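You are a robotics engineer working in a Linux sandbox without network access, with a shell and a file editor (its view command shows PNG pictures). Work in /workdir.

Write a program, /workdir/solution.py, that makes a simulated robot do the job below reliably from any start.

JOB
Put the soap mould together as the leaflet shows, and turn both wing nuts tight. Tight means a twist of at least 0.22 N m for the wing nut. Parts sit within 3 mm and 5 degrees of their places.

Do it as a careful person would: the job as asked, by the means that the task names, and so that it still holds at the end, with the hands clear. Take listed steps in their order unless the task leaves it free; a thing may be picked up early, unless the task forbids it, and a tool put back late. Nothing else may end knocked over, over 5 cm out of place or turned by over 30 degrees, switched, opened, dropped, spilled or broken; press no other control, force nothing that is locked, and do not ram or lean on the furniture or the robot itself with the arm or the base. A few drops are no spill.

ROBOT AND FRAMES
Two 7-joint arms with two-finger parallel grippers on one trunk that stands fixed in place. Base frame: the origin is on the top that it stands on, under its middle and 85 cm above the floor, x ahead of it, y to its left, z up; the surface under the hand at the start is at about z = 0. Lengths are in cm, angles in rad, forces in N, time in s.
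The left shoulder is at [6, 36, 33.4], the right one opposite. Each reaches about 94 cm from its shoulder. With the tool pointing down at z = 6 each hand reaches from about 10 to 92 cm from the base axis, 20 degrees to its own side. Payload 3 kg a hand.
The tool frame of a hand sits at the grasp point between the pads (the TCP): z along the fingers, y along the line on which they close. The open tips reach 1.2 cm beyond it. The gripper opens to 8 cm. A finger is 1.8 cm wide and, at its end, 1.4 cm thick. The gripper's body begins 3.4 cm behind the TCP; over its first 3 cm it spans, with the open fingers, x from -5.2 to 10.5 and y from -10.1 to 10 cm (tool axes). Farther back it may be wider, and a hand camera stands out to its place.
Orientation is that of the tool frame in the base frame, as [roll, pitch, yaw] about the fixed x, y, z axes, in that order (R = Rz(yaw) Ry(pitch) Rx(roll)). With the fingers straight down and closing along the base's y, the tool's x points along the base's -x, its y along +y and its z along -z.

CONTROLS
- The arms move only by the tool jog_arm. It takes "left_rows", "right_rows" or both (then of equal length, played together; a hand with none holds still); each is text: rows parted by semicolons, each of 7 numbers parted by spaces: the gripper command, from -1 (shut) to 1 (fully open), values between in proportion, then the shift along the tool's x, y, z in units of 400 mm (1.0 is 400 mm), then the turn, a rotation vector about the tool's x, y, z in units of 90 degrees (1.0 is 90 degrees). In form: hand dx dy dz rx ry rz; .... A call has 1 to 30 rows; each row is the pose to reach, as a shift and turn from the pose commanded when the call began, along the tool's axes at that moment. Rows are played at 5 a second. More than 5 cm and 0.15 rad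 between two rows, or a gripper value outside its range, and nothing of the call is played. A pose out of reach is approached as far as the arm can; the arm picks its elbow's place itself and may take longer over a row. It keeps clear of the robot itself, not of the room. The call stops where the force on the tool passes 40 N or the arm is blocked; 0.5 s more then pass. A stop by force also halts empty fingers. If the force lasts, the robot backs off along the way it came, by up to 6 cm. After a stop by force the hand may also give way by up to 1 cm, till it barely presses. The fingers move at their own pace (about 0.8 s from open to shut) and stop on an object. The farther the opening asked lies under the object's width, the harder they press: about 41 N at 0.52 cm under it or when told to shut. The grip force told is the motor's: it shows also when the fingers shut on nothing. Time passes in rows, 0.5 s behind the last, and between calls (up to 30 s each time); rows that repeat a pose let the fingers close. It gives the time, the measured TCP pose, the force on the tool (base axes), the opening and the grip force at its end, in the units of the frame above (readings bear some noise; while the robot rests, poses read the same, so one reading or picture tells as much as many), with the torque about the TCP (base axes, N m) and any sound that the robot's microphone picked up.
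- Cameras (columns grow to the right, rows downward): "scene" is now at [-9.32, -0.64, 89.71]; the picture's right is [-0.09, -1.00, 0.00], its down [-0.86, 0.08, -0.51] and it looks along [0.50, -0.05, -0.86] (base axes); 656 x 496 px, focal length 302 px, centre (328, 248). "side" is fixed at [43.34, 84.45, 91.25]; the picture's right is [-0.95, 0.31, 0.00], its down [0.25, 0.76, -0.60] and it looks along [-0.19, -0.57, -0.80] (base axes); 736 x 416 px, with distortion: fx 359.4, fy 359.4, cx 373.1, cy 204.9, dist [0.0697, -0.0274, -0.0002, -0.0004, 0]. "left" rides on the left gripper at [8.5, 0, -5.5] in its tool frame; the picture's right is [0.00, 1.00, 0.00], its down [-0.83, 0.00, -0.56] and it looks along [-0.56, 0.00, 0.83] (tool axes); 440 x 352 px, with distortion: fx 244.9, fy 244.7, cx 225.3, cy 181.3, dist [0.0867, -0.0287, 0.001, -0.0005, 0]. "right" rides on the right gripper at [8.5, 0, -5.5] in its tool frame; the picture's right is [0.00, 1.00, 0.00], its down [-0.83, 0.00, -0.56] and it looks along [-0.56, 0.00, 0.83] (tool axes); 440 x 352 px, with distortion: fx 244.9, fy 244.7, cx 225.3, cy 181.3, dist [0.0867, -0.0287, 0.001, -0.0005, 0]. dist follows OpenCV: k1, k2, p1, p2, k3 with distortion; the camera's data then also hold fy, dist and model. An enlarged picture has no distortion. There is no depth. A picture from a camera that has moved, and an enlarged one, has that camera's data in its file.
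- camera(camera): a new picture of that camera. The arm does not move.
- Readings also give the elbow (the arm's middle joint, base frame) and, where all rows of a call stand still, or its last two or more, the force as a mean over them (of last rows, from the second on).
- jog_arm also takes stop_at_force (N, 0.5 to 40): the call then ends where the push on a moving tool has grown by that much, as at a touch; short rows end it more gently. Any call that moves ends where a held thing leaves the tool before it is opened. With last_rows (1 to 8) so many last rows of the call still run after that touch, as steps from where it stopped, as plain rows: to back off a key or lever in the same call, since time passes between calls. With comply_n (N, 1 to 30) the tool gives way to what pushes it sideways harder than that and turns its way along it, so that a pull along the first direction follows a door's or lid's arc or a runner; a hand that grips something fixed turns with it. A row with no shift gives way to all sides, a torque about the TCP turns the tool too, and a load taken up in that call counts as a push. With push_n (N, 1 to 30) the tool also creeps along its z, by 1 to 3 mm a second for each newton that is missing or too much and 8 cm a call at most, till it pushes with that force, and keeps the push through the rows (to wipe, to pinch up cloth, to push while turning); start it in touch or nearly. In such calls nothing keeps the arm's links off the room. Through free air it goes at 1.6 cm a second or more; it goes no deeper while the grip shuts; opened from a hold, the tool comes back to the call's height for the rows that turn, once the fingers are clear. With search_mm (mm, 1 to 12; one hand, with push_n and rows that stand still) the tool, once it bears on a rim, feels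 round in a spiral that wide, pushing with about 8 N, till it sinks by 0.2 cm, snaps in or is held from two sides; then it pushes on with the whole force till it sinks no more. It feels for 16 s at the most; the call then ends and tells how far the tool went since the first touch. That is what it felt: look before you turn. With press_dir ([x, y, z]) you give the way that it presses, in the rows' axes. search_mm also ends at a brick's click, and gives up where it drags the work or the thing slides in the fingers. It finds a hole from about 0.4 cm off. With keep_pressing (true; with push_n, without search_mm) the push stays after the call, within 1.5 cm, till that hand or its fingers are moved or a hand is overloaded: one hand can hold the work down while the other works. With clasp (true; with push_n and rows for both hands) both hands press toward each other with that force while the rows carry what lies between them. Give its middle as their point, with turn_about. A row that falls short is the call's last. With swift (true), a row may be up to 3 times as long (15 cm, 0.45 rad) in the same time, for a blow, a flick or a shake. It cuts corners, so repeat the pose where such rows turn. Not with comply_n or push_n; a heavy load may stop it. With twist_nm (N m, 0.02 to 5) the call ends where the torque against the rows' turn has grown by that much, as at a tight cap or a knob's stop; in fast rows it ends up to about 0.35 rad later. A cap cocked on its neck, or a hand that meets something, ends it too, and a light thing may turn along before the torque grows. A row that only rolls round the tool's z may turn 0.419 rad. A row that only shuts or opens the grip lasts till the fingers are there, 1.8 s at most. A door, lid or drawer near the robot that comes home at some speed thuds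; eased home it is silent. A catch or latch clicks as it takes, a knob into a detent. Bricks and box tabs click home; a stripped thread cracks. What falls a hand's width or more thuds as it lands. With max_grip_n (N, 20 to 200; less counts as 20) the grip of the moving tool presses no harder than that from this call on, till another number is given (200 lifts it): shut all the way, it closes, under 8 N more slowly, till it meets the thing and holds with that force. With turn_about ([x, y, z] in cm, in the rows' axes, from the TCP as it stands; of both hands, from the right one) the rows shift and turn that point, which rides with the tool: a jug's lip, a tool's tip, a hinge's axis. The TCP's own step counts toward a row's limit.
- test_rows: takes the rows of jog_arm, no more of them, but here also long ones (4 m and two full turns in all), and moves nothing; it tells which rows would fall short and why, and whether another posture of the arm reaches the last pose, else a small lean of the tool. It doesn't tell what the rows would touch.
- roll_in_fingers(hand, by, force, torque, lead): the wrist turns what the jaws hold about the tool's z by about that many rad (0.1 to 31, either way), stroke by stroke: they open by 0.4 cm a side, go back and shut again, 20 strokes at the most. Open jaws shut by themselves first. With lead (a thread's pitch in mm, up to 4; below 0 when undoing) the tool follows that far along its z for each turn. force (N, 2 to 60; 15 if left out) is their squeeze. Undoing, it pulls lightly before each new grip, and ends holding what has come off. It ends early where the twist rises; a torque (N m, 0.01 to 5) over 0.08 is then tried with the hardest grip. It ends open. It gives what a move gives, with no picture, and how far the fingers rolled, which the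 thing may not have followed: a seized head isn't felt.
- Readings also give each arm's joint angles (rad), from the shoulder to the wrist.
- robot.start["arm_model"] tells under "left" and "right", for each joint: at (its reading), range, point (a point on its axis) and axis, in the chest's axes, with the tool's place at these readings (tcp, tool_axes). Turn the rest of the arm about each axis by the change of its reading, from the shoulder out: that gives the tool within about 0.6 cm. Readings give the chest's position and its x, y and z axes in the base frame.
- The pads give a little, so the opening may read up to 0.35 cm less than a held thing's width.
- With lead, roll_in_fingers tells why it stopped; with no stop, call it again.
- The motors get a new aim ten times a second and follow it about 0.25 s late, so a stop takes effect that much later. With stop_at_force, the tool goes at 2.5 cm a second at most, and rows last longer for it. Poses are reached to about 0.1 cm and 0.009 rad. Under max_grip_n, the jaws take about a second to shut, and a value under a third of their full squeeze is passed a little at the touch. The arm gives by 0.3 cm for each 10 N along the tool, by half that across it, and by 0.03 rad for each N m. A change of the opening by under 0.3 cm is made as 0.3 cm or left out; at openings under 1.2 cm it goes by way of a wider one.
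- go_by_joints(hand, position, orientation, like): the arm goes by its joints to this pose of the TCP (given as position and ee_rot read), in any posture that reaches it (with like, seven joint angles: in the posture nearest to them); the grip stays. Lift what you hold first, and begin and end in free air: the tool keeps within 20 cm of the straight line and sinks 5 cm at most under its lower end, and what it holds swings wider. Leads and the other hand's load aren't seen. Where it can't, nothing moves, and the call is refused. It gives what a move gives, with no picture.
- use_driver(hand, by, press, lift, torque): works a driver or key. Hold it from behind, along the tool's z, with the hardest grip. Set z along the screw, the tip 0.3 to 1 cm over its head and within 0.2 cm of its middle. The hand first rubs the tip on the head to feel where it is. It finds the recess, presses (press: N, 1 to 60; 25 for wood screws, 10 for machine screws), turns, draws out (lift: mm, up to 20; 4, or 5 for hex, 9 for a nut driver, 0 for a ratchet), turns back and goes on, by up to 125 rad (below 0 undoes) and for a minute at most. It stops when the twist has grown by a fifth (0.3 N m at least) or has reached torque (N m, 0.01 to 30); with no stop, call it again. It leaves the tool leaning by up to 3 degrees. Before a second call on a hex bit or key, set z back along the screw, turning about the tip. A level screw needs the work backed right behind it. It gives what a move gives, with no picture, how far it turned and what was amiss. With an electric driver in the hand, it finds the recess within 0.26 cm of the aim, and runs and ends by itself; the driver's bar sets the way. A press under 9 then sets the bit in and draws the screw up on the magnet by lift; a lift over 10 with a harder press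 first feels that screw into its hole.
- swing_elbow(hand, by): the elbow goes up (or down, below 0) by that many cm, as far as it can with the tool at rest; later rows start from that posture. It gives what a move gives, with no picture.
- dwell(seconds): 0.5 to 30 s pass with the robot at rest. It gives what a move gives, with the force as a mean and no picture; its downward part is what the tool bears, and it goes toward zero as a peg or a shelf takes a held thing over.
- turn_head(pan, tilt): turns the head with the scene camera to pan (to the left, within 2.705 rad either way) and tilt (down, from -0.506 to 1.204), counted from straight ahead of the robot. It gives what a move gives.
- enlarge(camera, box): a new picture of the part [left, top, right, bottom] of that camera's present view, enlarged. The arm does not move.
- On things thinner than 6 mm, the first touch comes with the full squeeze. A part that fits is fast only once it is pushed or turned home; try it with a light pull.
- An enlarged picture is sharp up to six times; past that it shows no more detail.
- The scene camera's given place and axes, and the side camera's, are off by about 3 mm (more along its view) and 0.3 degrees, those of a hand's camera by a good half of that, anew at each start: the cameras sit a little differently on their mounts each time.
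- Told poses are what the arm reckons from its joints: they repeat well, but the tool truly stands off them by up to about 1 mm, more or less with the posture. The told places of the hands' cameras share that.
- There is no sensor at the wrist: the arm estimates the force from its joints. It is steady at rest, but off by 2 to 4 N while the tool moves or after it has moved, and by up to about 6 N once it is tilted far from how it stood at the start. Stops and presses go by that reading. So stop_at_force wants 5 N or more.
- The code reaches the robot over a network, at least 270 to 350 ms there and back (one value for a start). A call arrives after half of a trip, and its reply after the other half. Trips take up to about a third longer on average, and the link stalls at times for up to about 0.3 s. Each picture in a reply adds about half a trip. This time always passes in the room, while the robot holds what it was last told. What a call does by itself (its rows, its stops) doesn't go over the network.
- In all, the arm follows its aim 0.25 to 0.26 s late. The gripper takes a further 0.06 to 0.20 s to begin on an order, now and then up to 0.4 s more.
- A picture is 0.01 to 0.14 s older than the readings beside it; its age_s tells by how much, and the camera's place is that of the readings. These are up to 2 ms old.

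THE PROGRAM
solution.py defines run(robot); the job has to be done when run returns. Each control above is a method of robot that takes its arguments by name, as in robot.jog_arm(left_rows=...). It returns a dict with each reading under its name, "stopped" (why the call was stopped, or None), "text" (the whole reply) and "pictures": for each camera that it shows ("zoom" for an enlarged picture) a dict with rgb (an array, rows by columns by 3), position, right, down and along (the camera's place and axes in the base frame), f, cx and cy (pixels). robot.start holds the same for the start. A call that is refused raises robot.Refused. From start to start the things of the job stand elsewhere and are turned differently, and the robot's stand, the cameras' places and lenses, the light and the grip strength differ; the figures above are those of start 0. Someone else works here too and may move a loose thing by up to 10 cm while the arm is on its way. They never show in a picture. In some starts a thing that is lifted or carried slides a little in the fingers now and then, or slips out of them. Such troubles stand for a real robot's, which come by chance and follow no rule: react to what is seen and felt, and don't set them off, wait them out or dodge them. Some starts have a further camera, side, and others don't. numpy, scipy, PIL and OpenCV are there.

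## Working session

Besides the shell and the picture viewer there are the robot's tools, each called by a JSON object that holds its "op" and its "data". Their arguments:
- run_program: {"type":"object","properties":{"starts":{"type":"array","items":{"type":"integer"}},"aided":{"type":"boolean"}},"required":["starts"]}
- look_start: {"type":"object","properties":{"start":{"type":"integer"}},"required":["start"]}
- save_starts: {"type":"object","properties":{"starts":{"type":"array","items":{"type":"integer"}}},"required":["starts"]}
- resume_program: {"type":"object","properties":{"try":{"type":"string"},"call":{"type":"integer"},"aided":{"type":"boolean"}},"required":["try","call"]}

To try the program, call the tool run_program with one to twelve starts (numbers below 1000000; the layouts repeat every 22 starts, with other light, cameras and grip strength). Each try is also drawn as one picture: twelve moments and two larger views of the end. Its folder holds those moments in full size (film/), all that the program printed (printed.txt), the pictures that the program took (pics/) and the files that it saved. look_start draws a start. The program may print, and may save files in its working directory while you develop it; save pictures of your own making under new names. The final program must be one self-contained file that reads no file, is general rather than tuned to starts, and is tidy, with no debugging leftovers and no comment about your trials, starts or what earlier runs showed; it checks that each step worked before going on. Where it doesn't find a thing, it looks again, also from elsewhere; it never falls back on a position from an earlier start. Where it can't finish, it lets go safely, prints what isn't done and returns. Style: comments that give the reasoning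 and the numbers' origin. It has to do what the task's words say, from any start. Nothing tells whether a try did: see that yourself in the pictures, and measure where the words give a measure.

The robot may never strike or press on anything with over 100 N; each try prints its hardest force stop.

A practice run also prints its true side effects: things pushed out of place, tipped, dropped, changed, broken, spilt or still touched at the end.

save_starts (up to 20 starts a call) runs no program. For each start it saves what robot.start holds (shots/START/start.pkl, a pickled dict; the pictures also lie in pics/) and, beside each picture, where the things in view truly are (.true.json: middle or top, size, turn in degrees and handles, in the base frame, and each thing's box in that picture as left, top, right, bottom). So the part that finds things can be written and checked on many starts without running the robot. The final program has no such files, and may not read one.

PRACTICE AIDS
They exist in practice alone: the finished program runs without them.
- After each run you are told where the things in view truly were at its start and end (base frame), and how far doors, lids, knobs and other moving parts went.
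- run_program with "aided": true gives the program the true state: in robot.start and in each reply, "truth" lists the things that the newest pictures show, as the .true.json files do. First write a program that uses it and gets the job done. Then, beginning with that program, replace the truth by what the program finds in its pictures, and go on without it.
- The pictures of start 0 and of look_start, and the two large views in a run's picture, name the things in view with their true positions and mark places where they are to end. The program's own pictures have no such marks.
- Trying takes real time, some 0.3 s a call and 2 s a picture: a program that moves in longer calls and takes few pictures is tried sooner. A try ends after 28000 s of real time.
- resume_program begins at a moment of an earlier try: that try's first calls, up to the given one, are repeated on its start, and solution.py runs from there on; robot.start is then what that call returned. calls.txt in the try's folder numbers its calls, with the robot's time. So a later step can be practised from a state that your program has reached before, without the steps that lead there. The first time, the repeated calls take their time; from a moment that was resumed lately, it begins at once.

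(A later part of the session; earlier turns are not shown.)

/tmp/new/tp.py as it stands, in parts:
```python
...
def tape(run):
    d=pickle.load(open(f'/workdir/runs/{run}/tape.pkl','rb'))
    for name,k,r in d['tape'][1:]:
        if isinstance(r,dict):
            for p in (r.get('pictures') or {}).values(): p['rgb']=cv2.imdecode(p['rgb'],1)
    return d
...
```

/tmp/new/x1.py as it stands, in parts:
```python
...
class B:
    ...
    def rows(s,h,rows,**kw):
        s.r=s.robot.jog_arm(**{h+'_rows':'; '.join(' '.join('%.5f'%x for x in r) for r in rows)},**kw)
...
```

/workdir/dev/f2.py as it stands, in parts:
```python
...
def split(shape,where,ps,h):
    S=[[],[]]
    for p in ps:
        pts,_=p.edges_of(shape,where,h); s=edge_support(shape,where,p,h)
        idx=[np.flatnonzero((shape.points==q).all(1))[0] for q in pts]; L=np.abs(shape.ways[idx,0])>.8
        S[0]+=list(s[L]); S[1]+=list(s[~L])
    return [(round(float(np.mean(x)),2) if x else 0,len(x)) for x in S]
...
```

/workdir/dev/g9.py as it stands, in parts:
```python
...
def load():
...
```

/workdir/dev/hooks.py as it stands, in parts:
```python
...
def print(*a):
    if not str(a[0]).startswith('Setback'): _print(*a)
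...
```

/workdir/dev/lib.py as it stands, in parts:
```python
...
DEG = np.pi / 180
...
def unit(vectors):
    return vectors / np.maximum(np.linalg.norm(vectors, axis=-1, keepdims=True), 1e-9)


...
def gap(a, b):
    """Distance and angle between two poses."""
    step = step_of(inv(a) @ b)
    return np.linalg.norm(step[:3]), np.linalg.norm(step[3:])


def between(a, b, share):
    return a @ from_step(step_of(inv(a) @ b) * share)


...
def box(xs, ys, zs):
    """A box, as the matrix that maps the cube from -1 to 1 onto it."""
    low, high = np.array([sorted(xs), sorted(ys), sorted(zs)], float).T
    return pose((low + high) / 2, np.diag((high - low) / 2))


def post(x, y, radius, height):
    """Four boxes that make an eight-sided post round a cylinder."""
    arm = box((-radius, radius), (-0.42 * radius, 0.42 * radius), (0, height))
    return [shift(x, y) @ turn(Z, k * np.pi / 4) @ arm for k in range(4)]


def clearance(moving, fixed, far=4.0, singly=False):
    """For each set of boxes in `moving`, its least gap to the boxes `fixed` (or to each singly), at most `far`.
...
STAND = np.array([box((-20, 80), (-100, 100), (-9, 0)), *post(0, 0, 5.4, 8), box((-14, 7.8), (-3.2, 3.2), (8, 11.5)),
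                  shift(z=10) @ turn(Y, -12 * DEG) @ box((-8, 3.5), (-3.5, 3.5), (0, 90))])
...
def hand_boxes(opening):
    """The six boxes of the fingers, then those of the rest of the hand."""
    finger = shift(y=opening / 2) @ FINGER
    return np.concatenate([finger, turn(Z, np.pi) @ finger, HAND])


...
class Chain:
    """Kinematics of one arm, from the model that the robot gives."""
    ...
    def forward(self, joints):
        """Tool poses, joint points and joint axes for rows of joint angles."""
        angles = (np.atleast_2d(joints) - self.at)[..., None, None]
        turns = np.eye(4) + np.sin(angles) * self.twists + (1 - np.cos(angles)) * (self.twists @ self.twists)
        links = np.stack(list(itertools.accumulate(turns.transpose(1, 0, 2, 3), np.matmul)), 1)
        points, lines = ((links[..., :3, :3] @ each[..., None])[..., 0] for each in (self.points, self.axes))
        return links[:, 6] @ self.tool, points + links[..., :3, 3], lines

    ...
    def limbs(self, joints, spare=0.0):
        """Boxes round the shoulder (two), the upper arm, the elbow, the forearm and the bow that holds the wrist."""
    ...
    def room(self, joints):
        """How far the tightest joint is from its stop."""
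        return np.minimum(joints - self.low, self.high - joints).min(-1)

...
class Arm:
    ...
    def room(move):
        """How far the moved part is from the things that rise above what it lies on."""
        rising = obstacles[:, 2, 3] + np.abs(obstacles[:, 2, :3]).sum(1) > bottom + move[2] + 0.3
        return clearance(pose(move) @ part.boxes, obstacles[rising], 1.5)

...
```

```bash
cd /workdir; cat > dev/r1.py <<'E'
"""collects go_by_joints legs (accepted and refused) from the tapes"""
from tp import *
import glob
legs=[]
for f in sorted(glob.glob('/workdir/runs/*/tape.pkl')):
    run=f.split('/')[-2]
    if int(run[:3])<40: continue
    d=pickle.load(open(f,'rb')); rd=dict(d['tape'][0][2]); st={k:v for k,v in rd.items() if k!='pictures'}; n=d['resume'][0] if d['resume'] else 0
    for name,k,r in d['tape'][1:]:
        if name=='go_by_joints':
            s=k['hand']; o='left' if s=='right' else 'right'
            legs.append(dict(run=run,n=n,st=st,side=s,a=np.array(rd[s+'_joint angles']),like=np.array(k['like']),other=np.array(rd[o+'_joint angles']),w=rd[s+'_gripper_width'],ok=isinstance(r,dict),
                b=np.array(r[s+'_joint angles']) if isinstance(r,dict) else None, dt=r['t']-rd['t'] if isinstance(r,dict) else None,f=rd[s+'_gripper_force']))
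        if isinstance(r,dict):
            n+=1; rd.update({a:b for a,b in r.items() if a!='pictures'})
pickle.dump(legs,open('/workdir/dev/legs.pkl','wb')); print(len(legs))
E
dev/py dev/r1.py; cat > dev/r2.py <<'E'
from tp import *
legs=pickle.load(open('/workdir/dev/legs.pkl','rb')); rows=[]; ch={}
for L in legs:
    key=L['run']
    if key not in ch: ch[key]={s:Chain(L['st'],s) for s in('left','right')}
    c=ch[key][L['side']]; o=ch[key]['left' if L['side']=='right' else 'right']
    path=np.linspace(L['a'],L['like'],25); T=c.forward(path)[0]; p=T[:,:3,3]
    big=np.abs(L['a']-L['like']).max()
    if L['ok'] and big<1.0: continue
    sink=min(p[0,2],p[-1,2])-p[:,2].min(); stray=np.linalg.norm(p-np.linspace(p[0],p[-1],25),axis=1).max()
    hb=T[:,None]@hand_boxes(L['w'])
    x,y,_=o.shoulder; col=np.array([box((x-17,x),(y-10,y+10),(0,10)),*post(x,y,9.8,10.5),*post(x,y,8.3,42)])
    x,y,_=c.shoulder; own=np.array([box((x-17,x),(y-10,y+10),(0,10)),*post(x,y,9.8,10.5),*post(x,y,8.3,42)])
    li=c.limbs(path)
    f=dict(sink=sink,stray=stray,zmin=p[:,2].min(),big=big,col=clearance(hb,col,12).min(),own=clearance(hb,own,12).min(),mast=clearance(hb,STAND[1:],12).min(),
      fmast=clearance(li[:,2:],STAND[1:],12).min(),fcol=clearance(li[:,2:],np.concatenate([col,o.limbs(L['other'])[0]]),12).min(),oth=clearance(hb,o.limbs(L['other'])[0],12).min(),
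      table=clearance(hb,STAND[:1],12).min(),ang=gap(T[0],T[-1])[1]/DEG,room=c.room(L['like']),q6=np.abs(path[:,5]).max(),diff=np.abs(L['b']-L['like']).max() if L['ok'] else -1)
    rows.append((L,f))
names=list(rows[0][1]); print(' '*22,*[f'{n:>6}' for n in names])
for L,f in rows:
    if not L['ok']: print(L['run'][:13].ljust(13),f"{L['n']:4d}",L['side'][0],'  ',*[f'{f[n]:6.1f}' for n in names],(L['like']-L['a']).round(1))
ok=[f for L,f in rows if L['ok']]; print(len(ok))
for q in (0,1,50,99,100): print(f'{q:22d}',*[f'{np.percentile([f[n] for f in ok],q):6.1f}' for n in names])
pickle.dump(rows,open('/tmp/rows.pkl','wb'))
E
dev/py dev/r2.py
```

```text
6360
                         sink  stray   zmin    big    col    own   mast  fmast   fcol    oth  table    ang   room     q6   diff
040_start111   453 l       0.0    4.0    4.3    3.1    4.1   12.0   12.0    9.3    7.2    7.9    2.8  131.3    1.2    1.1   -1.0 [-0.  -0.1 -0.1 -0.3 -1.1  0.7 -3.1]
040_start115   298 l       0.0    3.8    4.2    3.1    4.5   12.0   12.0    9.4    7.1    8.0    2.7  133.2    1.2    1.1   -1.0 [ 0.  -0.1 -0.1 -0.3 -1.   0.6 -3.1]
040_start126   286 l       0.0    4.8    4.3    4.5    2.6   12.0    4.1    7.4    4.0    3.5    2.7   45.9    0.5    0.3   -1.0 [-0.2 -0.1  0.1  0.  -4.5  0.1 -1.2]
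040_start126   287 l       0.0    6.5   14.6    4.2   10.1   12.0    7.5    9.4   10.6    9.5   12.0   46.2    0.4    0.3   -1.0 [-0.1  0.  -0.1 -0.1 -4.2 -0.2 -1.6]
040_start126   288 l       0.0    2.7    8.4    3.8    3.9   12.0    6.0    9.7   10.5    6.1    6.9   46.1    0.5    0.5   -1.0 [ 0.1  0.6 -0.  -0.4 -3.8 -0.2 -1.9]
040_start126   289 l       0.0    3.7    8.4    3.7    3.9   12.0    6.0    9.8   10.5    6.2    6.9   46.2    0.5    0.6   -1.0 [ 0.1  0.7 -0.  -0.5 -3.7 -0.2 -2.1]
040_start126   311 l       0.0    5.7    6.1    3.6    1.2   12.0    6.4    8.3    2.6    5.3    4.7   81.3    0.8    1.0   -1.0 [ 0.4 -0.3 -0.4  0.4  1.9 -0.5  3.6]
040_start126   312 l       0.0    7.9    6.2    3.5    1.1   12.0    6.4    7.6    2.0    3.0    4.7   81.2    0.8    1.2   -1.0 [ 0.5 -0.  -0.5  0.4  1.9 -0.7  3.5]
040_start126   313 l       0.0    7.9    6.2    3.7    3.9   12.0    6.4    7.6    5.8    3.6    4.7   81.3    0.8    1.2   -1.0 [ 0.6  0.2 -0.5  0.2  1.8 -0.7  3.7]
040_start45    428 l       0.0    3.0    8.3    3.3    4.7   12.0   12.0    9.8    6.9    8.3    5.6  132.2    1.1    1.0   -1.0 [-0.   0.1 -0.1 -0.3 -0.9  0.5 -3.3]
040_start89    441 l       0.0    2.9    6.3    3.3    4.5   12.0   11.9    9.6    6.6    8.0    4.2  130.3    1.0    1.0   -1.0 [-0.   0.2 -0.1 -0.3 -0.9  0.5 -3.3]
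040_start89    441 l       0.0    3.8    8.2    3.2    4.1   12.0   12.0    9.6    7.0    7.0    6.7  130.3    1.2    1.1   -1.0 [-0.  -0.  -0.1 -0.3 -1.   0.7 -3.2]
042_start136   437 l       0.0    4.0    4.2    2.9    4.4   12.0    6.3    8.3    6.4    5.5    2.7  131.6    1.0    1.0   -1.0 [-0.  -0.2 -0.1 -0.2 -1.2  0.6 -2.9]
042_start137   298 l       0.0    2.9    6.3    3.3    4.7   12.0   11.6    9.6    6.6    8.1    4.1  131.1    1.0    1.0   -1.0 [-0.   0.2 -0.1 -0.3 -0.9  0.5 -3.3]
042_start137   298 l       0.0    3.8    8.1    3.2    4.3   12.0   12.0    9.6    7.1    7.0    6.6  131.1    1.2    1.1   -1.0 [-0.   0.  -0.1 -0.3 -1.   0.7 -3.2]
042_start138   341 l       0.0    8.3    6.1    3.9    2.9   12.0    7.1    9.7    3.2    5.3    2.8   75.5    0.9    1.3   -1.0 [ 0.3 -0.1 -0.4  0.3  2.  -0.7  3.9]
042_start138   342 l       0.0    9.8    6.1    4.0    2.8   12.0    9.5    9.7    2.9    3.8    4.6   75.5    0.9    1.4   -1.0 [ 0.4  0.  -0.5  0.3  1.9 -0.9  4. ]
042_start138   343 l       0.0    9.6    6.1    4.1    4.5   12.0    9.5    9.7    6.2    4.4    4.6   75.5    0.9    1.4   -1.0 [ 0.5  0.3 -0.5  0.2  1.9 -0.9  4.1]
042_start141   303 l       0.0    2.8    8.2    3.2    5.0   12.0   12.0   10.1    6.9    8.4    5.5  133.3    1.1    1.0   -1.0 [ 0.   0.1 -0.1 -0.3 -0.9  0.5 -3.2]
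043_start145   296 l       0.0    3.9    4.2    3.2    2.0   12.0   12.0    8.4    5.4    7.0    2.7  132.7    1.1    1.2   -1.0 [ 0.  -0.1 -0.1 -0.3 -0.9  0.7 -3.2]
043_start145   297 l       0.0    2.5    6.3    3.5    2.3   12.0   12.0    8.4    4.9    7.0    4.8  132.8    0.9    1.1   -1.0 [-0.   0.3 -0.  -0.4 -0.7  0.5 -3.5]
043_start145   298 l       0.0    2.0    6.3    3.7    2.7   12.0   12.0    8.4    4.9    6.1    4.8  132.7    0.9    1.1   -1.0 [-0.   0.5 -0.  -0.5 -0.5  0.4 -3.7]
043_start147   319 l       0.0    7.5    5.8    3.8    2.9   12.0    9.1   11.1    5.1    4.6    4.1   75.7    1.0    1.1   -1.0 [ 0.2  0.3 -0.1 -0.   2.1 -0.7  3.8]
043_start147   320 l       0.0    8.0    5.8    3.9    4.3   12.0    9.3   11.5    7.2    3.9    4.2   75.6    1.0    1.2   -1.0 [ 0.3  0.5 -0.1 -0.1  2.  -0.7  3.9]
043_start147   321 l       0.0    8.4    5.8    4.0    5.0   12.0    9.3   12.0    8.8    7.0    4.2   75.7    1.0    1.2   -1.0 [ 0.3  0.4 -0.1  0.   2.1 -0.8  4. ]
043_start147   465 l       0.0    2.5    6.0    2.7    4.7   12.0    6.4    7.6    4.9    6.0    4.5  135.1    0.8    0.7   -1.0 [ 0.5  0.1 -0.4  0.1  1.5 -0.3  2.7]
043_start148   316 l       0.0    5.5    3.9    3.9    1.2   12.0    3.9    7.0    3.7    3.5    2.5   60.0    0.9    0.8   -1.0 [ 0.4 -0.2 -0.4 -0.1  2.7 -0.4  3.9]
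043_start148   317 l       0.0    6.1    6.4    4.0    4.1   12.0    6.1   10.4    6.3    5.2    4.0   59.9    1.0    0.9   -1.0 [ 0.9  0.2 -0.8 -0.3  2.5 -0.4  4. ]
043_start148   317 l       0.3    4.8   14.1    4.3    3.9   12.0    6.1   10.2    5.7    3.3   11.1   59.9    0.9    0.9   -1.0 [ 0.8 -0.  -0.7 -0.2  2.3 -0.4  4.3]
044_start151   282 l       0.0    4.2    6.3    3.3    4.7   12.0    7.5    9.7    6.4    7.0    4.8  125.5    1.0    1.0   -1.0 [-0.   0.4 -0.1 -0.6 -1.1  0.6 -3.3]
044_start151   283 l       0.0    4.0    6.3    3.5    4.7   12.0    9.4    9.7    6.6    6.6    4.8  125.5    1.0    1.0   -1.0 [-0.   0.5 -0.1 -0.6 -0.9  0.6 -3.5]
044_start154   313 l       0.0    2.7    8.3    3.1    4.4   12.0    7.0    9.3    5.9    7.1    5.5  132.3    1.0    0.9   -1.0 [ 0.   0.1 -0.1 -0.2 -1.1  0.4 -3.1]
044_start155   466 l       0.0    2.8    8.1    3.2    5.0   12.0   12.0   10.0    7.0    8.2    5.5  133.6    1.1    1.0   -1.0 [ 0.   0.1 -0.1 -0.3 -0.9  0.5 -3.2]
053_start181   429 l       0.0    3.6    6.3    3.3    4.4   12.0   11.8    9.3    6.6    7.9    4.2  125.8    1.0    1.0   -1.0 [-0.   0.2 -0.1 -0.4 -1.1  0.6 -3.3]
059_start205   482 l       0.0    3.0    8.2    3.2    4.7   12.0   12.0    9.9    6.9    8.3    5.5  131.8    1.1    1.0   -1.0 [-0.   0.1 -0.1 -0.3 -0.9  0.6 -3.2]
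064_start229   473 l       0.0    3.7    6.0    2.9    3.3   12.0   12.0    8.5    6.4    7.1    4.5  129.4    1.0    0.9   -1.0 [ 0.5  0.  -0.5  0.2  1.4 -0.4  2.9]
065_start155   469 l       0.0    2.8    8.1    3.2    5.0   12.0   12.0    9.9    6.8    8.2    5.4  132.8    1.1    1.0   -1.0 [-0.   0.1 -0.1 -0.3 -0.9  0.5 -3.2]
066_start233   331 l       0.0    2.8    8.2    3.3    2.1   12.0   12.0    8.8    5.1    7.6    5.5  134.1    1.0    1.1   -1.0 [ 0.   0.1 -0.1 -0.4 -0.8  0.6 -3.3]
066_start233   332 l       0.0    2.2   10.3    3.5    2.3   12.0   12.0    8.8    5.0    6.1    8.8  134.1    1.0    1.1   -1.0 [-0.   0.3 -0.  -0.5 -0.6  0.5 -3.5]
066_start233   333 l       0.0    1.9    6.3    3.8    2.7   12.0   12.0    8.4    4.9    6.3    4.8  134.0    0.9    1.1   -1.0 [-0.   0.6  0.  -0.5 -0.4  0.4 -3.8]
066_start235   282 l       0.0    0.7    4.6    2.1    1.5   12.0    9.3    5.8    1.3    4.7    3.2  110.8    1.0    0.9   -1.0 [ 0.  -0.1 -0.1 -0.  -0.3  0.5  2.1]
066_start235   304 l       0.0    4.2    5.2    3.0    4.1   12.0    6.1    8.2    6.8    5.2    3.7  129.8    1.0    1.0   -1.0 [-0.  -0.1 -0.1 -0.2 -1.2  0.6 -3. ]
066_start235   461 l       0.0    3.2    6.0    2.8    3.9   12.0    6.5    7.6    4.7    5.1    4.5  128.5    0.8    0.8   -1.0 [ 0.5  0.1 -0.5  0.1  1.5 -0.3  2.8]
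066_start236   322 r       3.0    5.2   12.0    1.4   12.0    7.4    2.0    7.1   12.0   12.0   10.2   21.7    0.3    0.5   -1.0 [-0.8  0.6  1.1 -0.   1.4  0.8 -1.3]
066_start236   322 r       0.0    5.8    5.2    1.0    3.9    7.4    2.5    3.0   12.0    7.1    3.9   22.1    0.7    0.5   -1.0 [ 0.3  1.   0.2 -0.4  0.9  0.8 -0.8]
066_start236   323 r       0.0   15.0    5.2    1.1    3.6   12.0    2.9    3.0   12.0    4.8    3.9   22.2    0.7    0.5   -1.0 [ 1.   1.  -0.7 -0.1  1.   0.9 -1.1]
066_start236   324 r       0.0    5.8    5.2    1.3    3.9    7.4    2.0    3.0   12.0    7.1    3.9   22.0    0.7    0.5   -1.0 [ 0.1  0.9  0.3 -0.3  1.3  0.8 -1.2]
066_start236   325 r       0.0    7.4    5.2    1.3    3.9    8.1    2.9    3.0   12.0    7.1    3.9   22.1    0.7    0.5   -1.0 [ 0.2  1.   0.3 -0.3  1.3  0.9 -1.3]
066_start236   325 r       0.0    7.6   15.1    1.7    4.8    8.1    4.1    3.1   12.0    3.7   12.0   22.1    0.6    0.6   -1.0 [-0.1  0.8  0.7 -0.2  1.7  1.  -1.5]
066_start236   531 l       0.0    1.7    8.2    3.7    5.9   12.0    3.3    4.8    4.3    5.4    6.7   74.7    0.6    0.4   -1.0 [-0.1 -0.3 -0.1  0.2 -3.7  0.1 -1.6]
066_start237   488 l       0.0    2.9    8.2    3.3    4.7   12.0   12.0    9.9    6.9    8.3    5.5  132.3    1.1    1.0   -1.0 [-0.   0.1 -0.1 -0.3 -0.9  0.5 -3.3]
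2450
                     0    0.0    0.0    3.3    1.0    0.1    1.6   -1.1    0.8   -0.4    2.4    1.8    0.0    0.1    0.3    0.0
                     1    0.0    0.0    4.5    1.0    1.4    4.5    2.1    2.4    1.5    3.5    3.0    0.5    0.1    0.4    0.0
                    50    0.0    1.5   12.9    1.5   10.3   12.0   12.0   10.8   10.2   12.0   11.6   90.3    0.7    0.8    0.0
                    99    1.0   17.7   38.5    3.9   12.0   12.0   12.0   12.0   12.0   12.0   12.0  180.0    1.2    1.7    0.1
                   100    4.1   18.0   40.8    4.8   12.0   12.0   12.0   12.0   12.0   12.0   12.0  180.0    1.3    2.0    2.6
```

```bash
cd /workdir; cat > dev/r3.py <<'E'
from tp import *
legs=pickle.load(open('/workdir/dev/legs.pkl','rb')); rows=[]; ch={}
for L in legs:
    key=L['run']
    if key not in ch: ch[key]={s:Chain(L['st'],s) for s in('left','right')}
    c=ch[key][L['side']]
    if L['ok'] and np.abs(L['a']-L['like']).max()<.8: continue
    path=np.linspace(L['a'],L['like'],13); T=c.forward(path)[0]
    turnlen=sum(gap(a,b)[1] for a,b in zip(T,T[1:]))/DEG; ang=gap(T[0],T[-1])[1]/DEG
    dev=max(gap(between(T[0],T[-1],k/12),T[k])[1] for k in range(13))/DEG
    far=max(gap(T[0],t)[1] for t in T)/DEG
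    rows.append((L['ok'],L['f']>10,turnlen,ang,dev,far,np.abs(L['a']-L['like']).max(),L['run'],L['n'],L['dt'],L['w']))
for ok,held in((0,1),(1,1),(1,0)):
    r=sorted([x for x in rows if x[0]==ok and x[1]==held],key=lambda x:-x[4]); print('ok',ok,'held',held,len(r))
    for x in (r if not ok else r[:22] if held else r[:6]): print('   len %4.0f ang %4.0f dev %4.0f far %4.0f big %.1f'%x[2:7],*x[7:])
E
dev/py dev/r3.py
```

```text
ok 0 held 1 51
   len  319 ang   46 dev  180 far  174 big 4.5 040_start126 286 None 3.99
   len  320 ang   46 dev  180 far  174 big 4.2 040_start126 287 None 3.99
   len  319 ang   46 dev  180 far  175 big 3.8 040_start126 288 None 3.99
   len  226 ang  135 dev  179 far  172 big 2.7 043_start147 465 None 3.92
   len  292 ang   75 dev  179 far  171 big 3.7 066_start236 531 None 3.91
   len  230 ang  134 dev  179 far  172 big 3.8 066_start233 333 None 3.83
   len  319 ang   46 dev  179 far  175 big 3.7 040_start126 289 None 3.99
   len  233 ang  129 dev  179 far  174 big 2.8 066_start235 461 None 3.94
   len  231 ang  133 dev  179 far  173 big 3.7 043_start145 298 None 3.96
   len  348 ang   60 dev  179 far  171 big 3.9 043_start148 316 None 3.97
   len  229 ang  134 dev  178 far  172 big 3.5 066_start233 332 None 3.83
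   len  232 ang  129 dev  178 far  173 big 2.9 064_start229 473 None 3.93
   len  231 ang  133 dev  178 far  173 big 3.5 043_start145 297 None 3.96
   len  351 ang   60 dev  178 far  172 big 4.3 043_start148 317 None 3.97
   len  231 ang  132 dev  178 far  174 big 3.1 044_start154 313 None 3.95
   len  239 ang  125 dev  178 far  180 big 3.5 044_start151 283 None 3.92
   len  232 ang  131 dev  178 far  175 big 3.3 042_start137 298 None 3.94
   len  233 ang  130 dev  178 far  176 big 3.3 040_start89 441 None 3.95
   len  229 ang  134 dev  178 far  173 big 3.2 044_start155 466 None 3.98
   len  230 ang  133 dev  178 far  173 big 3.2 042_start141 303 None 3.99
   len  230 ang  133 dev  178 far  174 big 3.2 065_start155 469 None 3.98
   len  231 ang  132 dev  178 far  174 big 3.3 066_start237 488 None 3.93
   len  238 ang  126 dev  178 far  180 big 3.3 044_start151 282 None 3.92
   len  231 ang  132 dev  178 far  174 big 3.3 040_start45 428 None 3.98
   len  229 ang  134 dev  178 far  173 big 3.3 066_start233 331 None 3.83
   len  231 ang  132 dev  178 far  175 big 3.2 059_start205 482 None 3.96
   len  238 ang  126 dev  177 far  179 big 3.3 053_start181 429 None 3.98
   len  350 ang   60 dev  177 far  170 big 4.0 043_start148 317 None 3.97
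   len  231 ang  132 dev  177 far  175 big 2.9 042_start136 437 None 3.94
   len  233 ang  130 dev  177 far  176 big 3.0 066_start235 304 None 3.94
   len  232 ang  131 dev  177 far  176 big 3.2 042_start137 298 None 3.94
   len  232 ang  130 dev  177 far  176 big 3.2 040_start89 441 None 3.95
   len  229 ang  133 dev  177 far  174 big 3.1 040_start115 298 None 3.94
   len  231 ang  131 dev  177 far  176 big 3.1 040_start111 453 None 3.96
   len  230 ang  133 dev  177 far  175 big 3.2 043_start145 296 None 3.96
   len  292 ang   81 dev  176 far  171 big 3.6 040_start126 311 None 3.95
   len  291 ang   81 dev  174 far  174 big 3.5 040_start126 312 None 3.95
   len  292 ang   81 dev  173 far  174 big 3.7 040_start126 313 None 3.95
   len  315 ang   75 dev  173 far  175 big 3.9 042_start138 341 None 4.0
   len  318 ang   76 dev  173 far  175 big 3.8 043_start147 319 None 3.92
   len  319 ang   76 dev  171 far  174 big 3.9 043_start147 320 None 3.92
   len  315 ang   76 dev  170 far  171 big 4.0 042_start138 342 None 4.0
   len  316 ang   76 dev  170 far  171 big 4.1 042_start138 343 None 4.0
   len  321 ang   76 dev  169 far  173 big 4.0 043_start147 321 None 3.92
   len   56 ang   22 dev   25 far   22 big 1.1 066_start236 323 None 1.16
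   len   42 ang   22 dev   18 far   22 big 1.7 066_start236 325 None 1.16
   len   37 ang   22 dev   16 far   22 big 1.3 066_start236 325 None 1.16
   len   31 ang   22 dev   13 far   22 big 1.3 066_start236 324 None 1.16
   len   27 ang   22 dev   10 far   22 big 1.0 066_start236 322 None 1.16
   len   26 ang   22 dev    8 far   22 big 1.4 066_start236 322 None 1.16
   len  112 ang  111 dev    6 far  111 big 2.1 066_start235 282 None 1.36
ok 1 held 1 563
   len  181 ang  179 dev  180 far  179 big 3.5 043_start149 121 5.699999999999989 1.14
   len  180 ang  180 dev  180 far  180 big 3.6 044_start151 118 5.799999999999983 1.12
   len  180 ang  180 dev  180 far  180 big 3.0 042_start141 233 5.100000000000023 2.61
   len  180 ang  180 dev  180 far  180 big 3.6 066_start234 120 5.799999999999983 1.14
   len  182 ang  178 dev  180 far  178 big 2.1 042_start136 260 4.800000000000011 2.59
   len  180 ang  180 dev  180 far  180 big 3.5 064_start228 653 5.699999999999818 0.32
   len  240 ang  120 dev  180 far  180 big 4.2 062_start225 78 6.800000000000011 0.0
   len  180 ang  180 dev  180 far  180 big 3.5 040_start105 119 5.699999999999989 1.14
   len  180 ang  180 dev  180 far  180 big 3.5 043_start142 119 5.599999999999994 1.15
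   len  181 ang  179 dev  180 far  179 big 3.4 043_start144 201 5.699999999999989 0.33
   len  180 ang  180 dev  180 far  180 big 3.3 059_start205 125 5.599999999999994 1.14
   len  180 ang  180 dev  180 far  180 big 3.6 066_start237 122 5.800000000000011 1.14
   len  246 ang  114 dev  180 far  175 big 3.4 042_start136 309 5.600000000000023 4.05
   len  180 ang  180 dev  180 far  180 big 3.5 040_start115 119 5.699999999999989 1.12
   len  181 ang  179 dev  180 far  179 big 3.5 044_start155 133 5.800000000000011 1.16
   len  180 ang  180 dev  180 far  180 big 3.6 040_start133 124 5.900000000000006 1.14
   len  180 ang  180 dev  180 far  180 big 3.6 064_start230 148 5.900000000000034 1.15
   len  180 ang  180 dev  180 far  180 big 3.3 044_start146 120 5.599999999999994 1.12
   len  181 ang  179 dev  180 far  179 big 3.6 053_start181 120 6.0 1.15
   len  180 ang  180 dev  180 far  180 big 2.7 044_start152 217 4.699999999999989 0.32
   len  181 ang  179 dev  180 far  179 big 3.6 040_start89 127 5.899999999999977 1.14
   len  180 ang  180 dev  180 far  180 big 3.0 040_start115 229 5.0 2.58
ok 1 held 0 2647
   len  180 ang  180 dev  180 far  180 big 2.8 064_start230 490 5.2999999999999545 1.25
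   len  210 ang  150 dev  180 far  175 big 3.7 064_start230 309 9.0 1.25
   len  210 ang  150 dev  180 far  175 big 3.5 066_start236 101 5.700000000000017 1.2
   len  240 ang  121 dev  180 far  180 big 3.8 042_start137 28 6.799999999999997 7.99
   len  180 ang  180 dev  180 far  180 big 2.8 064_start230 383 5.2000000000000455 1.22
   len  180 ang  180 dev  180 far  180 big 3.5 044_start156 20 6.399999999999999 7.99
```

```bash
cd /workdir; cat > dev/r3.py <<'E'
from tp import *
legs=pickle.load(open('/workdir/dev/legs.pkl','rb')); rows=[]; ch={}
for L in legs:
    key=L['run']
    if key not in ch: ch[key]={s:Chain(L['st'],s) for s in('left','right')}
    c=ch[key][L['side']]
    if L['ok'] and np.abs(L['a']-L['like']).max()<1.5: continue
    path=np.linspace(L['a'],L['like'],25); T,P,_=c.forward(path)
    turnlen=sum(gap(a,b)[1] for a,b in zip(T,T[1:]))/DEG; ang=gap(T[0],T[-1])[1]/DEG
    if turnlen<190: continue
    tilt=np.arccos(-T[:,2,2])/DEG
    zturn=np.arccos(np.clip(T[0,:3,2]@T[-1,:3,2],-1,1))/DEG
    zdev=np.arccos(np.clip((T[:,:3,2]*unit(np.linspace(T[0,:3,2],T[-1,:3,2],25))).sum(1),-1,1)).max()/DEG
    up=T[:,2,:3]; updev=np.arccos(np.clip((up*unit(np.linspace(up[0],up[-1],25))).sum(1),-1,1)).max()/DEG
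    up0=np.arccos(np.clip(up@up[0],-1,1))/DEG
    rows.append((L['ok'],L['f']>10 and L['w']>.1,turnlen,ang,tilt[0],tilt[-1],tilt.max(),zturn,zdev,updev,up0[-1],up0.max(),L['run'],L['n'],L['dt'] and round(L['dt'],1),L['w'],L['ok'] and round(np.abs(L['b']-L['like']).max(),1),(L['like']-L['a']).round(1)[[4,6]]))
for ok,held in((0,1),(1,1),(1,0)):
    r=sorted([x for x in rows if x[0]==ok and x[1]==held],key=lambda x:-x[9]); print('ok',ok,'held',held,len(r))
    for x in (r[::4] if not ok else r[:30] if held else r[:12]): print('   len %4.0f ang %4.0f tilt %3.0f %3.0f max %3.0f zturn %3.0f zdev %3.0f updev %3.0f up %3.0f %3.0f'%x[2:12],*x[12:])
E
dev/py dev/r3.py
```

```text
ok 0 held 1 44
   len  320 ang   46 tilt  40  40 max  40 zturn  29 zdev  19 updev  60 up   0  60 040_start126 287 None 3.99 False [-4.2 -1.6]
   len  318 ang   76 tilt  20  50 max  51 zturn  67 zdev  24 updev  56 up  70  70 043_start147 319 None 3.92 False [2.1 3.8]
   len  319 ang   46 tilt  40  40 max  40 zturn  29 zdev  31 updev  51 up   0  51 040_start126 289 None 3.99 False [-3.7 -2.1]
   len  291 ang   81 tilt  20  40 max  42 zturn  52 zdev  22 updev  45 up  60  60 040_start126 312 None 3.95 False [1.9 3.5]
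   len  231 ang  132 tilt  40  30 max  43 zturn  35 zdev  11 updev  43 up  70  73 042_start136 437 None 3.94 False [-1.2 -2.9]
   len  232 ang  130 tilt  40  30 max  42 zturn  35 zdev   9 updev  41 up  70  72 040_start89 441 None 3.95 False [-1.  -3.2]
   len  231 ang  132 tilt  40  30 max  41 zturn  35 zdev   7 updev  40 up  70  71 059_start205 482 None 3.96 False [-0.9 -3.2]
   len  315 ang   75 tilt  30  40 max  40 zturn  67 zdev  24 updev  39 up  70  70 042_start138 341 None 4.0 False [2.  3.9]
   len  229 ang  134 tilt  40  30 max  40 zturn  33 zdev   7 updev  39 up  70  71 044_start155 466 None 3.98 False [-0.9 -3.2]
   len  239 ang  125 tilt  40  30 max  40 zturn  39 zdev   7 updev  38 up  70  71 044_start151 283 None 3.92 False [-0.9 -3.5]
   len  231 ang  133 tilt  41  30 max  41 zturn  34 zdev   5 updev  37 up  70  71 043_start145 297 None 3.96 False [-0.7 -3.5]
ok 1 held 1 34
   len  322 ang   76 tilt  20  50 max  51 zturn  67 zdev  21 updev  57 up  70  70 043_start147 322 8.6 3.92 0.0 [2.  4.1]
   len  320 ang   46 tilt  40  40 max  40 zturn  29 zdev  40 updev  51 up   0  51 040_start126 290 5.9 3.99 0.0 [-3.4 -2.1]
   len  293 ang   81 tilt  20  40 max  44 zturn  53 zdev  22 updev  48 up  60  61 040_start126 314 8.1 3.95 0.1 [1.8 3.8]
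   len  229 ang  133 tilt  40  30 max  41 zturn  33 zdev   8 updev  41 up  70  72 040_start108 403 6.9 3.96 0.1 [-1.1 -3. ]
   len  232 ang  132 tilt  40  30 max  40 zturn  35 zdev   6 updev  38 up  70  71 042_start136 438 6.7 3.94 0.0 [-0.9 -3.3]
   len  230 ang  133 tilt  41  30 max  41 zturn  34 zdev   5 updev  38 up  70  71 040_start115 299 6.5 3.94 0.1 [-0.8 -3.4]
   len  234 ang  130 tilt  40  30 max  40 zturn  36 zdev   6 updev  38 up  70  71 066_start235 305 6.8 3.94 0.0 [-0.9 -3.4]
   len  232 ang  131 tilt  40  30 max  40 zturn  35 zdev   6 updev  38 up  70  71 040_start111 454 6.6 3.96 0.1 [-0.8 -3.4]
   len  230 ang  133 tilt  30  40 max  40 zturn  33 zdev   5 updev  37 up  70  70 059_start210 490 6.5 3.99 0.1 [0.8 3.3]
   len  221 ang  141 tilt  40  30 max  40 zturn  28 zdev   4 updev  37 up  70  70 040_start133 453 6.2 3.99 0.1 [-0.7 -3.3]
   len  239 ang  126 tilt  40  30 max  40 zturn  38 zdev   5 updev  37 up  70  70 053_start181 430 6.7 3.98 0.1 [-0.8 -3.6]
   len  240 ang  125 tilt  40  30 max  40 zturn  38 zdev   5 updev  37 up  70  70 044_start151 284 6.7 3.92 0.1 [-0.8 -3.6]
   len  231 ang  133 tilt  40  30 max  40 zturn  34 zdev   4 updev  37 up  70  70 065_start155 470 6.4 3.98 0.1 [-0.7 -3.5]
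   len  232 ang  132 tilt  40  30 max  40 zturn  35 zdev   4 updev  37 up  70  70 059_start205 483 6.4 3.96 0.1 [-0.7 -3.5]
   len  231 ang  132 tilt  40  30 max  40 zturn  34 zdev   4 updev  37 up  70  70 044_start154 314 6.7 3.95 0.0 [-0.8 -3.5]
   len  231 ang  132 tilt  40  30 max  40 zturn  34 zdev   4 updev  37 up  70  70 066_start237 489 3.4 3.93 2.6 [-0.7 -3.5]
   len  233 ang  131 tilt  40  30 max  40 zturn  35 zdev   4 updev  36 up  70  70 042_start137 299 6.5 3.94 0.1 [-0.7 -3.5]
   len  230 ang  133 tilt  40  30 max  40 zturn  34 zdev   4 updev  36 up  70  70 042_start141 304 6.4 3.99 0.1 [-0.7 -3.5]
   len  230 ang  134 tilt  40  30 max  40 zturn  34 zdev   4 updev  36 up  70  70 044_start155 467 6.4 3.98 0.1 [-0.7 -3.5]
   len  234 ang  129 tilt  20  40 max  40 zturn  34 zdev   6 updev  34 up  60  60 066_start235 461 6.7 3.94 0.1 [1.3 3.1]
   len  208 ang  155 tilt   1  45 max  45 zturn  46 zdev  10 updev  34 up  44  44 043_start149 449 5.4 4.06 0.1 [-1.4 -2.2]
   len  233 ang  129 tilt  20  40 max  40 zturn  33 zdev   7 updev  34 up  60  60 064_start229 473 6.6 3.93 0.1 [1.2 3.1]
   len  227 ang  135 tilt  20  40 max  40 zturn  31 zdev   5 updev  34 up  60  60 043_start147 465 6.7 3.92 0.1 [1.2 3. ]
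   len  316 ang   68 tilt  30  30 max  33 zturn  57 zdev  22 updev  33 up  60  60 044_start156 563 7.4 3.96 0.0 [-1.8 -4. ]
   len  232 ang  133 tilt  40  30 max  40 zturn  34 zdev   0 updev  33 up  70  70 043_start145 299 6.4 3.96 0.1 [-0.3 -3.9]
   len  220 ang  141 tilt  30  30 max  32 zturn  23 zdev   4 updev  32 up  60  60 044_start152 415 6.4 3.93 0.0 [-0.6 -3.3]
   len  254 ang  108 tilt  20  20 max  20 zturn  32 zdev  17 updev  19 up   0  19 047_start9 393 4.5 1.29 0.0 [-2.2 -2.5]
   len  238 ang  124 tilt  20  20 max  20 zturn  36 zdev  18 updev  15 up   0  15 047_start3 461 4.2 2.61 0.0 [-2.3 -2.1]
   len  248 ang  114 tilt  10  10 max  14 zturn  17 zdev  17 updev  13 up   0  13 040_start126 334 5.4 4.07 0.0 [0.9 3.1]
   len  192 ang  168 tilt  10  10 max  10 zturn  19 zdev   3 updev   8 up   0   8 064_start228 357 4.3 4.03 0.1 [0.6 2.4]
ok 1 held 0 86
   len  275 ang   90 tilt   0  40 max  40 zturn  40 zdev  15 updev  42 up  40  40 044_start151 274 5.2 4.88 0.1 [1.9 3.1]
   len  299 ang   68 tilt  34 nan max nan zturn  34 zdev  11 updev  36 up  34  51 044_start155 14 16.9 8.0 0.1 [-1.2 -3.9]
   len  299 ang   68 tilt  34 nan max nan zturn  34 zdev  11 updev  36 up  34  51 040_start45 14 17.6 8.01 0.1 [-1.2 -3.9]
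   len  299 ang   68 tilt  34 nan max nan zturn  34 zdev  10 updev  35 up  34  51 040_start89 14 17.7 8.02 0.1 [-1.2 -3.9]
   len  299 ang   68 tilt  34 nan max nan zturn  34 zdev  10 updev  34 up  34  50 059_start205 14 15.1 8.01 0.1 [-1.1 -3.9]
   len  299 ang   68 tilt  34 nan max nan zturn  34 zdev  10 updev  34 up  34  49 040_start133 14 17.1 8.02 0.1 [-1.1 -3.9]
   len  299 ang   68 tilt  34 nan max nan zturn  34 zdev  10 updev  34 up  34  49 040_start111 14 17.1 8.0 0.1 [-1.1 -3.9]
   len  339 ang   45 tilt  34  11 max  34 zturn  40 zdev   8 updev  29 up  37  43 064_start229 315 7.0 2.28 0.1 [-1.5 -4.4]
   len  241 ang  130 tilt  25  34 max  34 zturn  58 zdev  35 updev  28 up  17  32 066_start236 332 4.4 2.26 0.0 [2.5 1.5]
   len  241 ang  123 tilt   0  34 max  34 zturn  34 zdev   2 updev  28 up  34  34 064_start228 165 9.1 2.63 0.1 [0.4 4. ]
   len  242 ang  123 tilt nan  34 max nan zturn  34 zdev   3 updev  27 up  34  34 064_start230 539 9.5 1.22 0.0 [0.5 3.9]
   len  241 ang  123 tilt   0  34 max  34 zturn  34 zdev   4 updev  27 up  34  34 064_start228 568 7.8 1.22 0.1 [0.4 3.8]/workdir/dev/r3.py:11: RuntimeWarning: invalid value encountered in arccos
  tilt=np.arccos(-T[:,2,2])/DEG
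```

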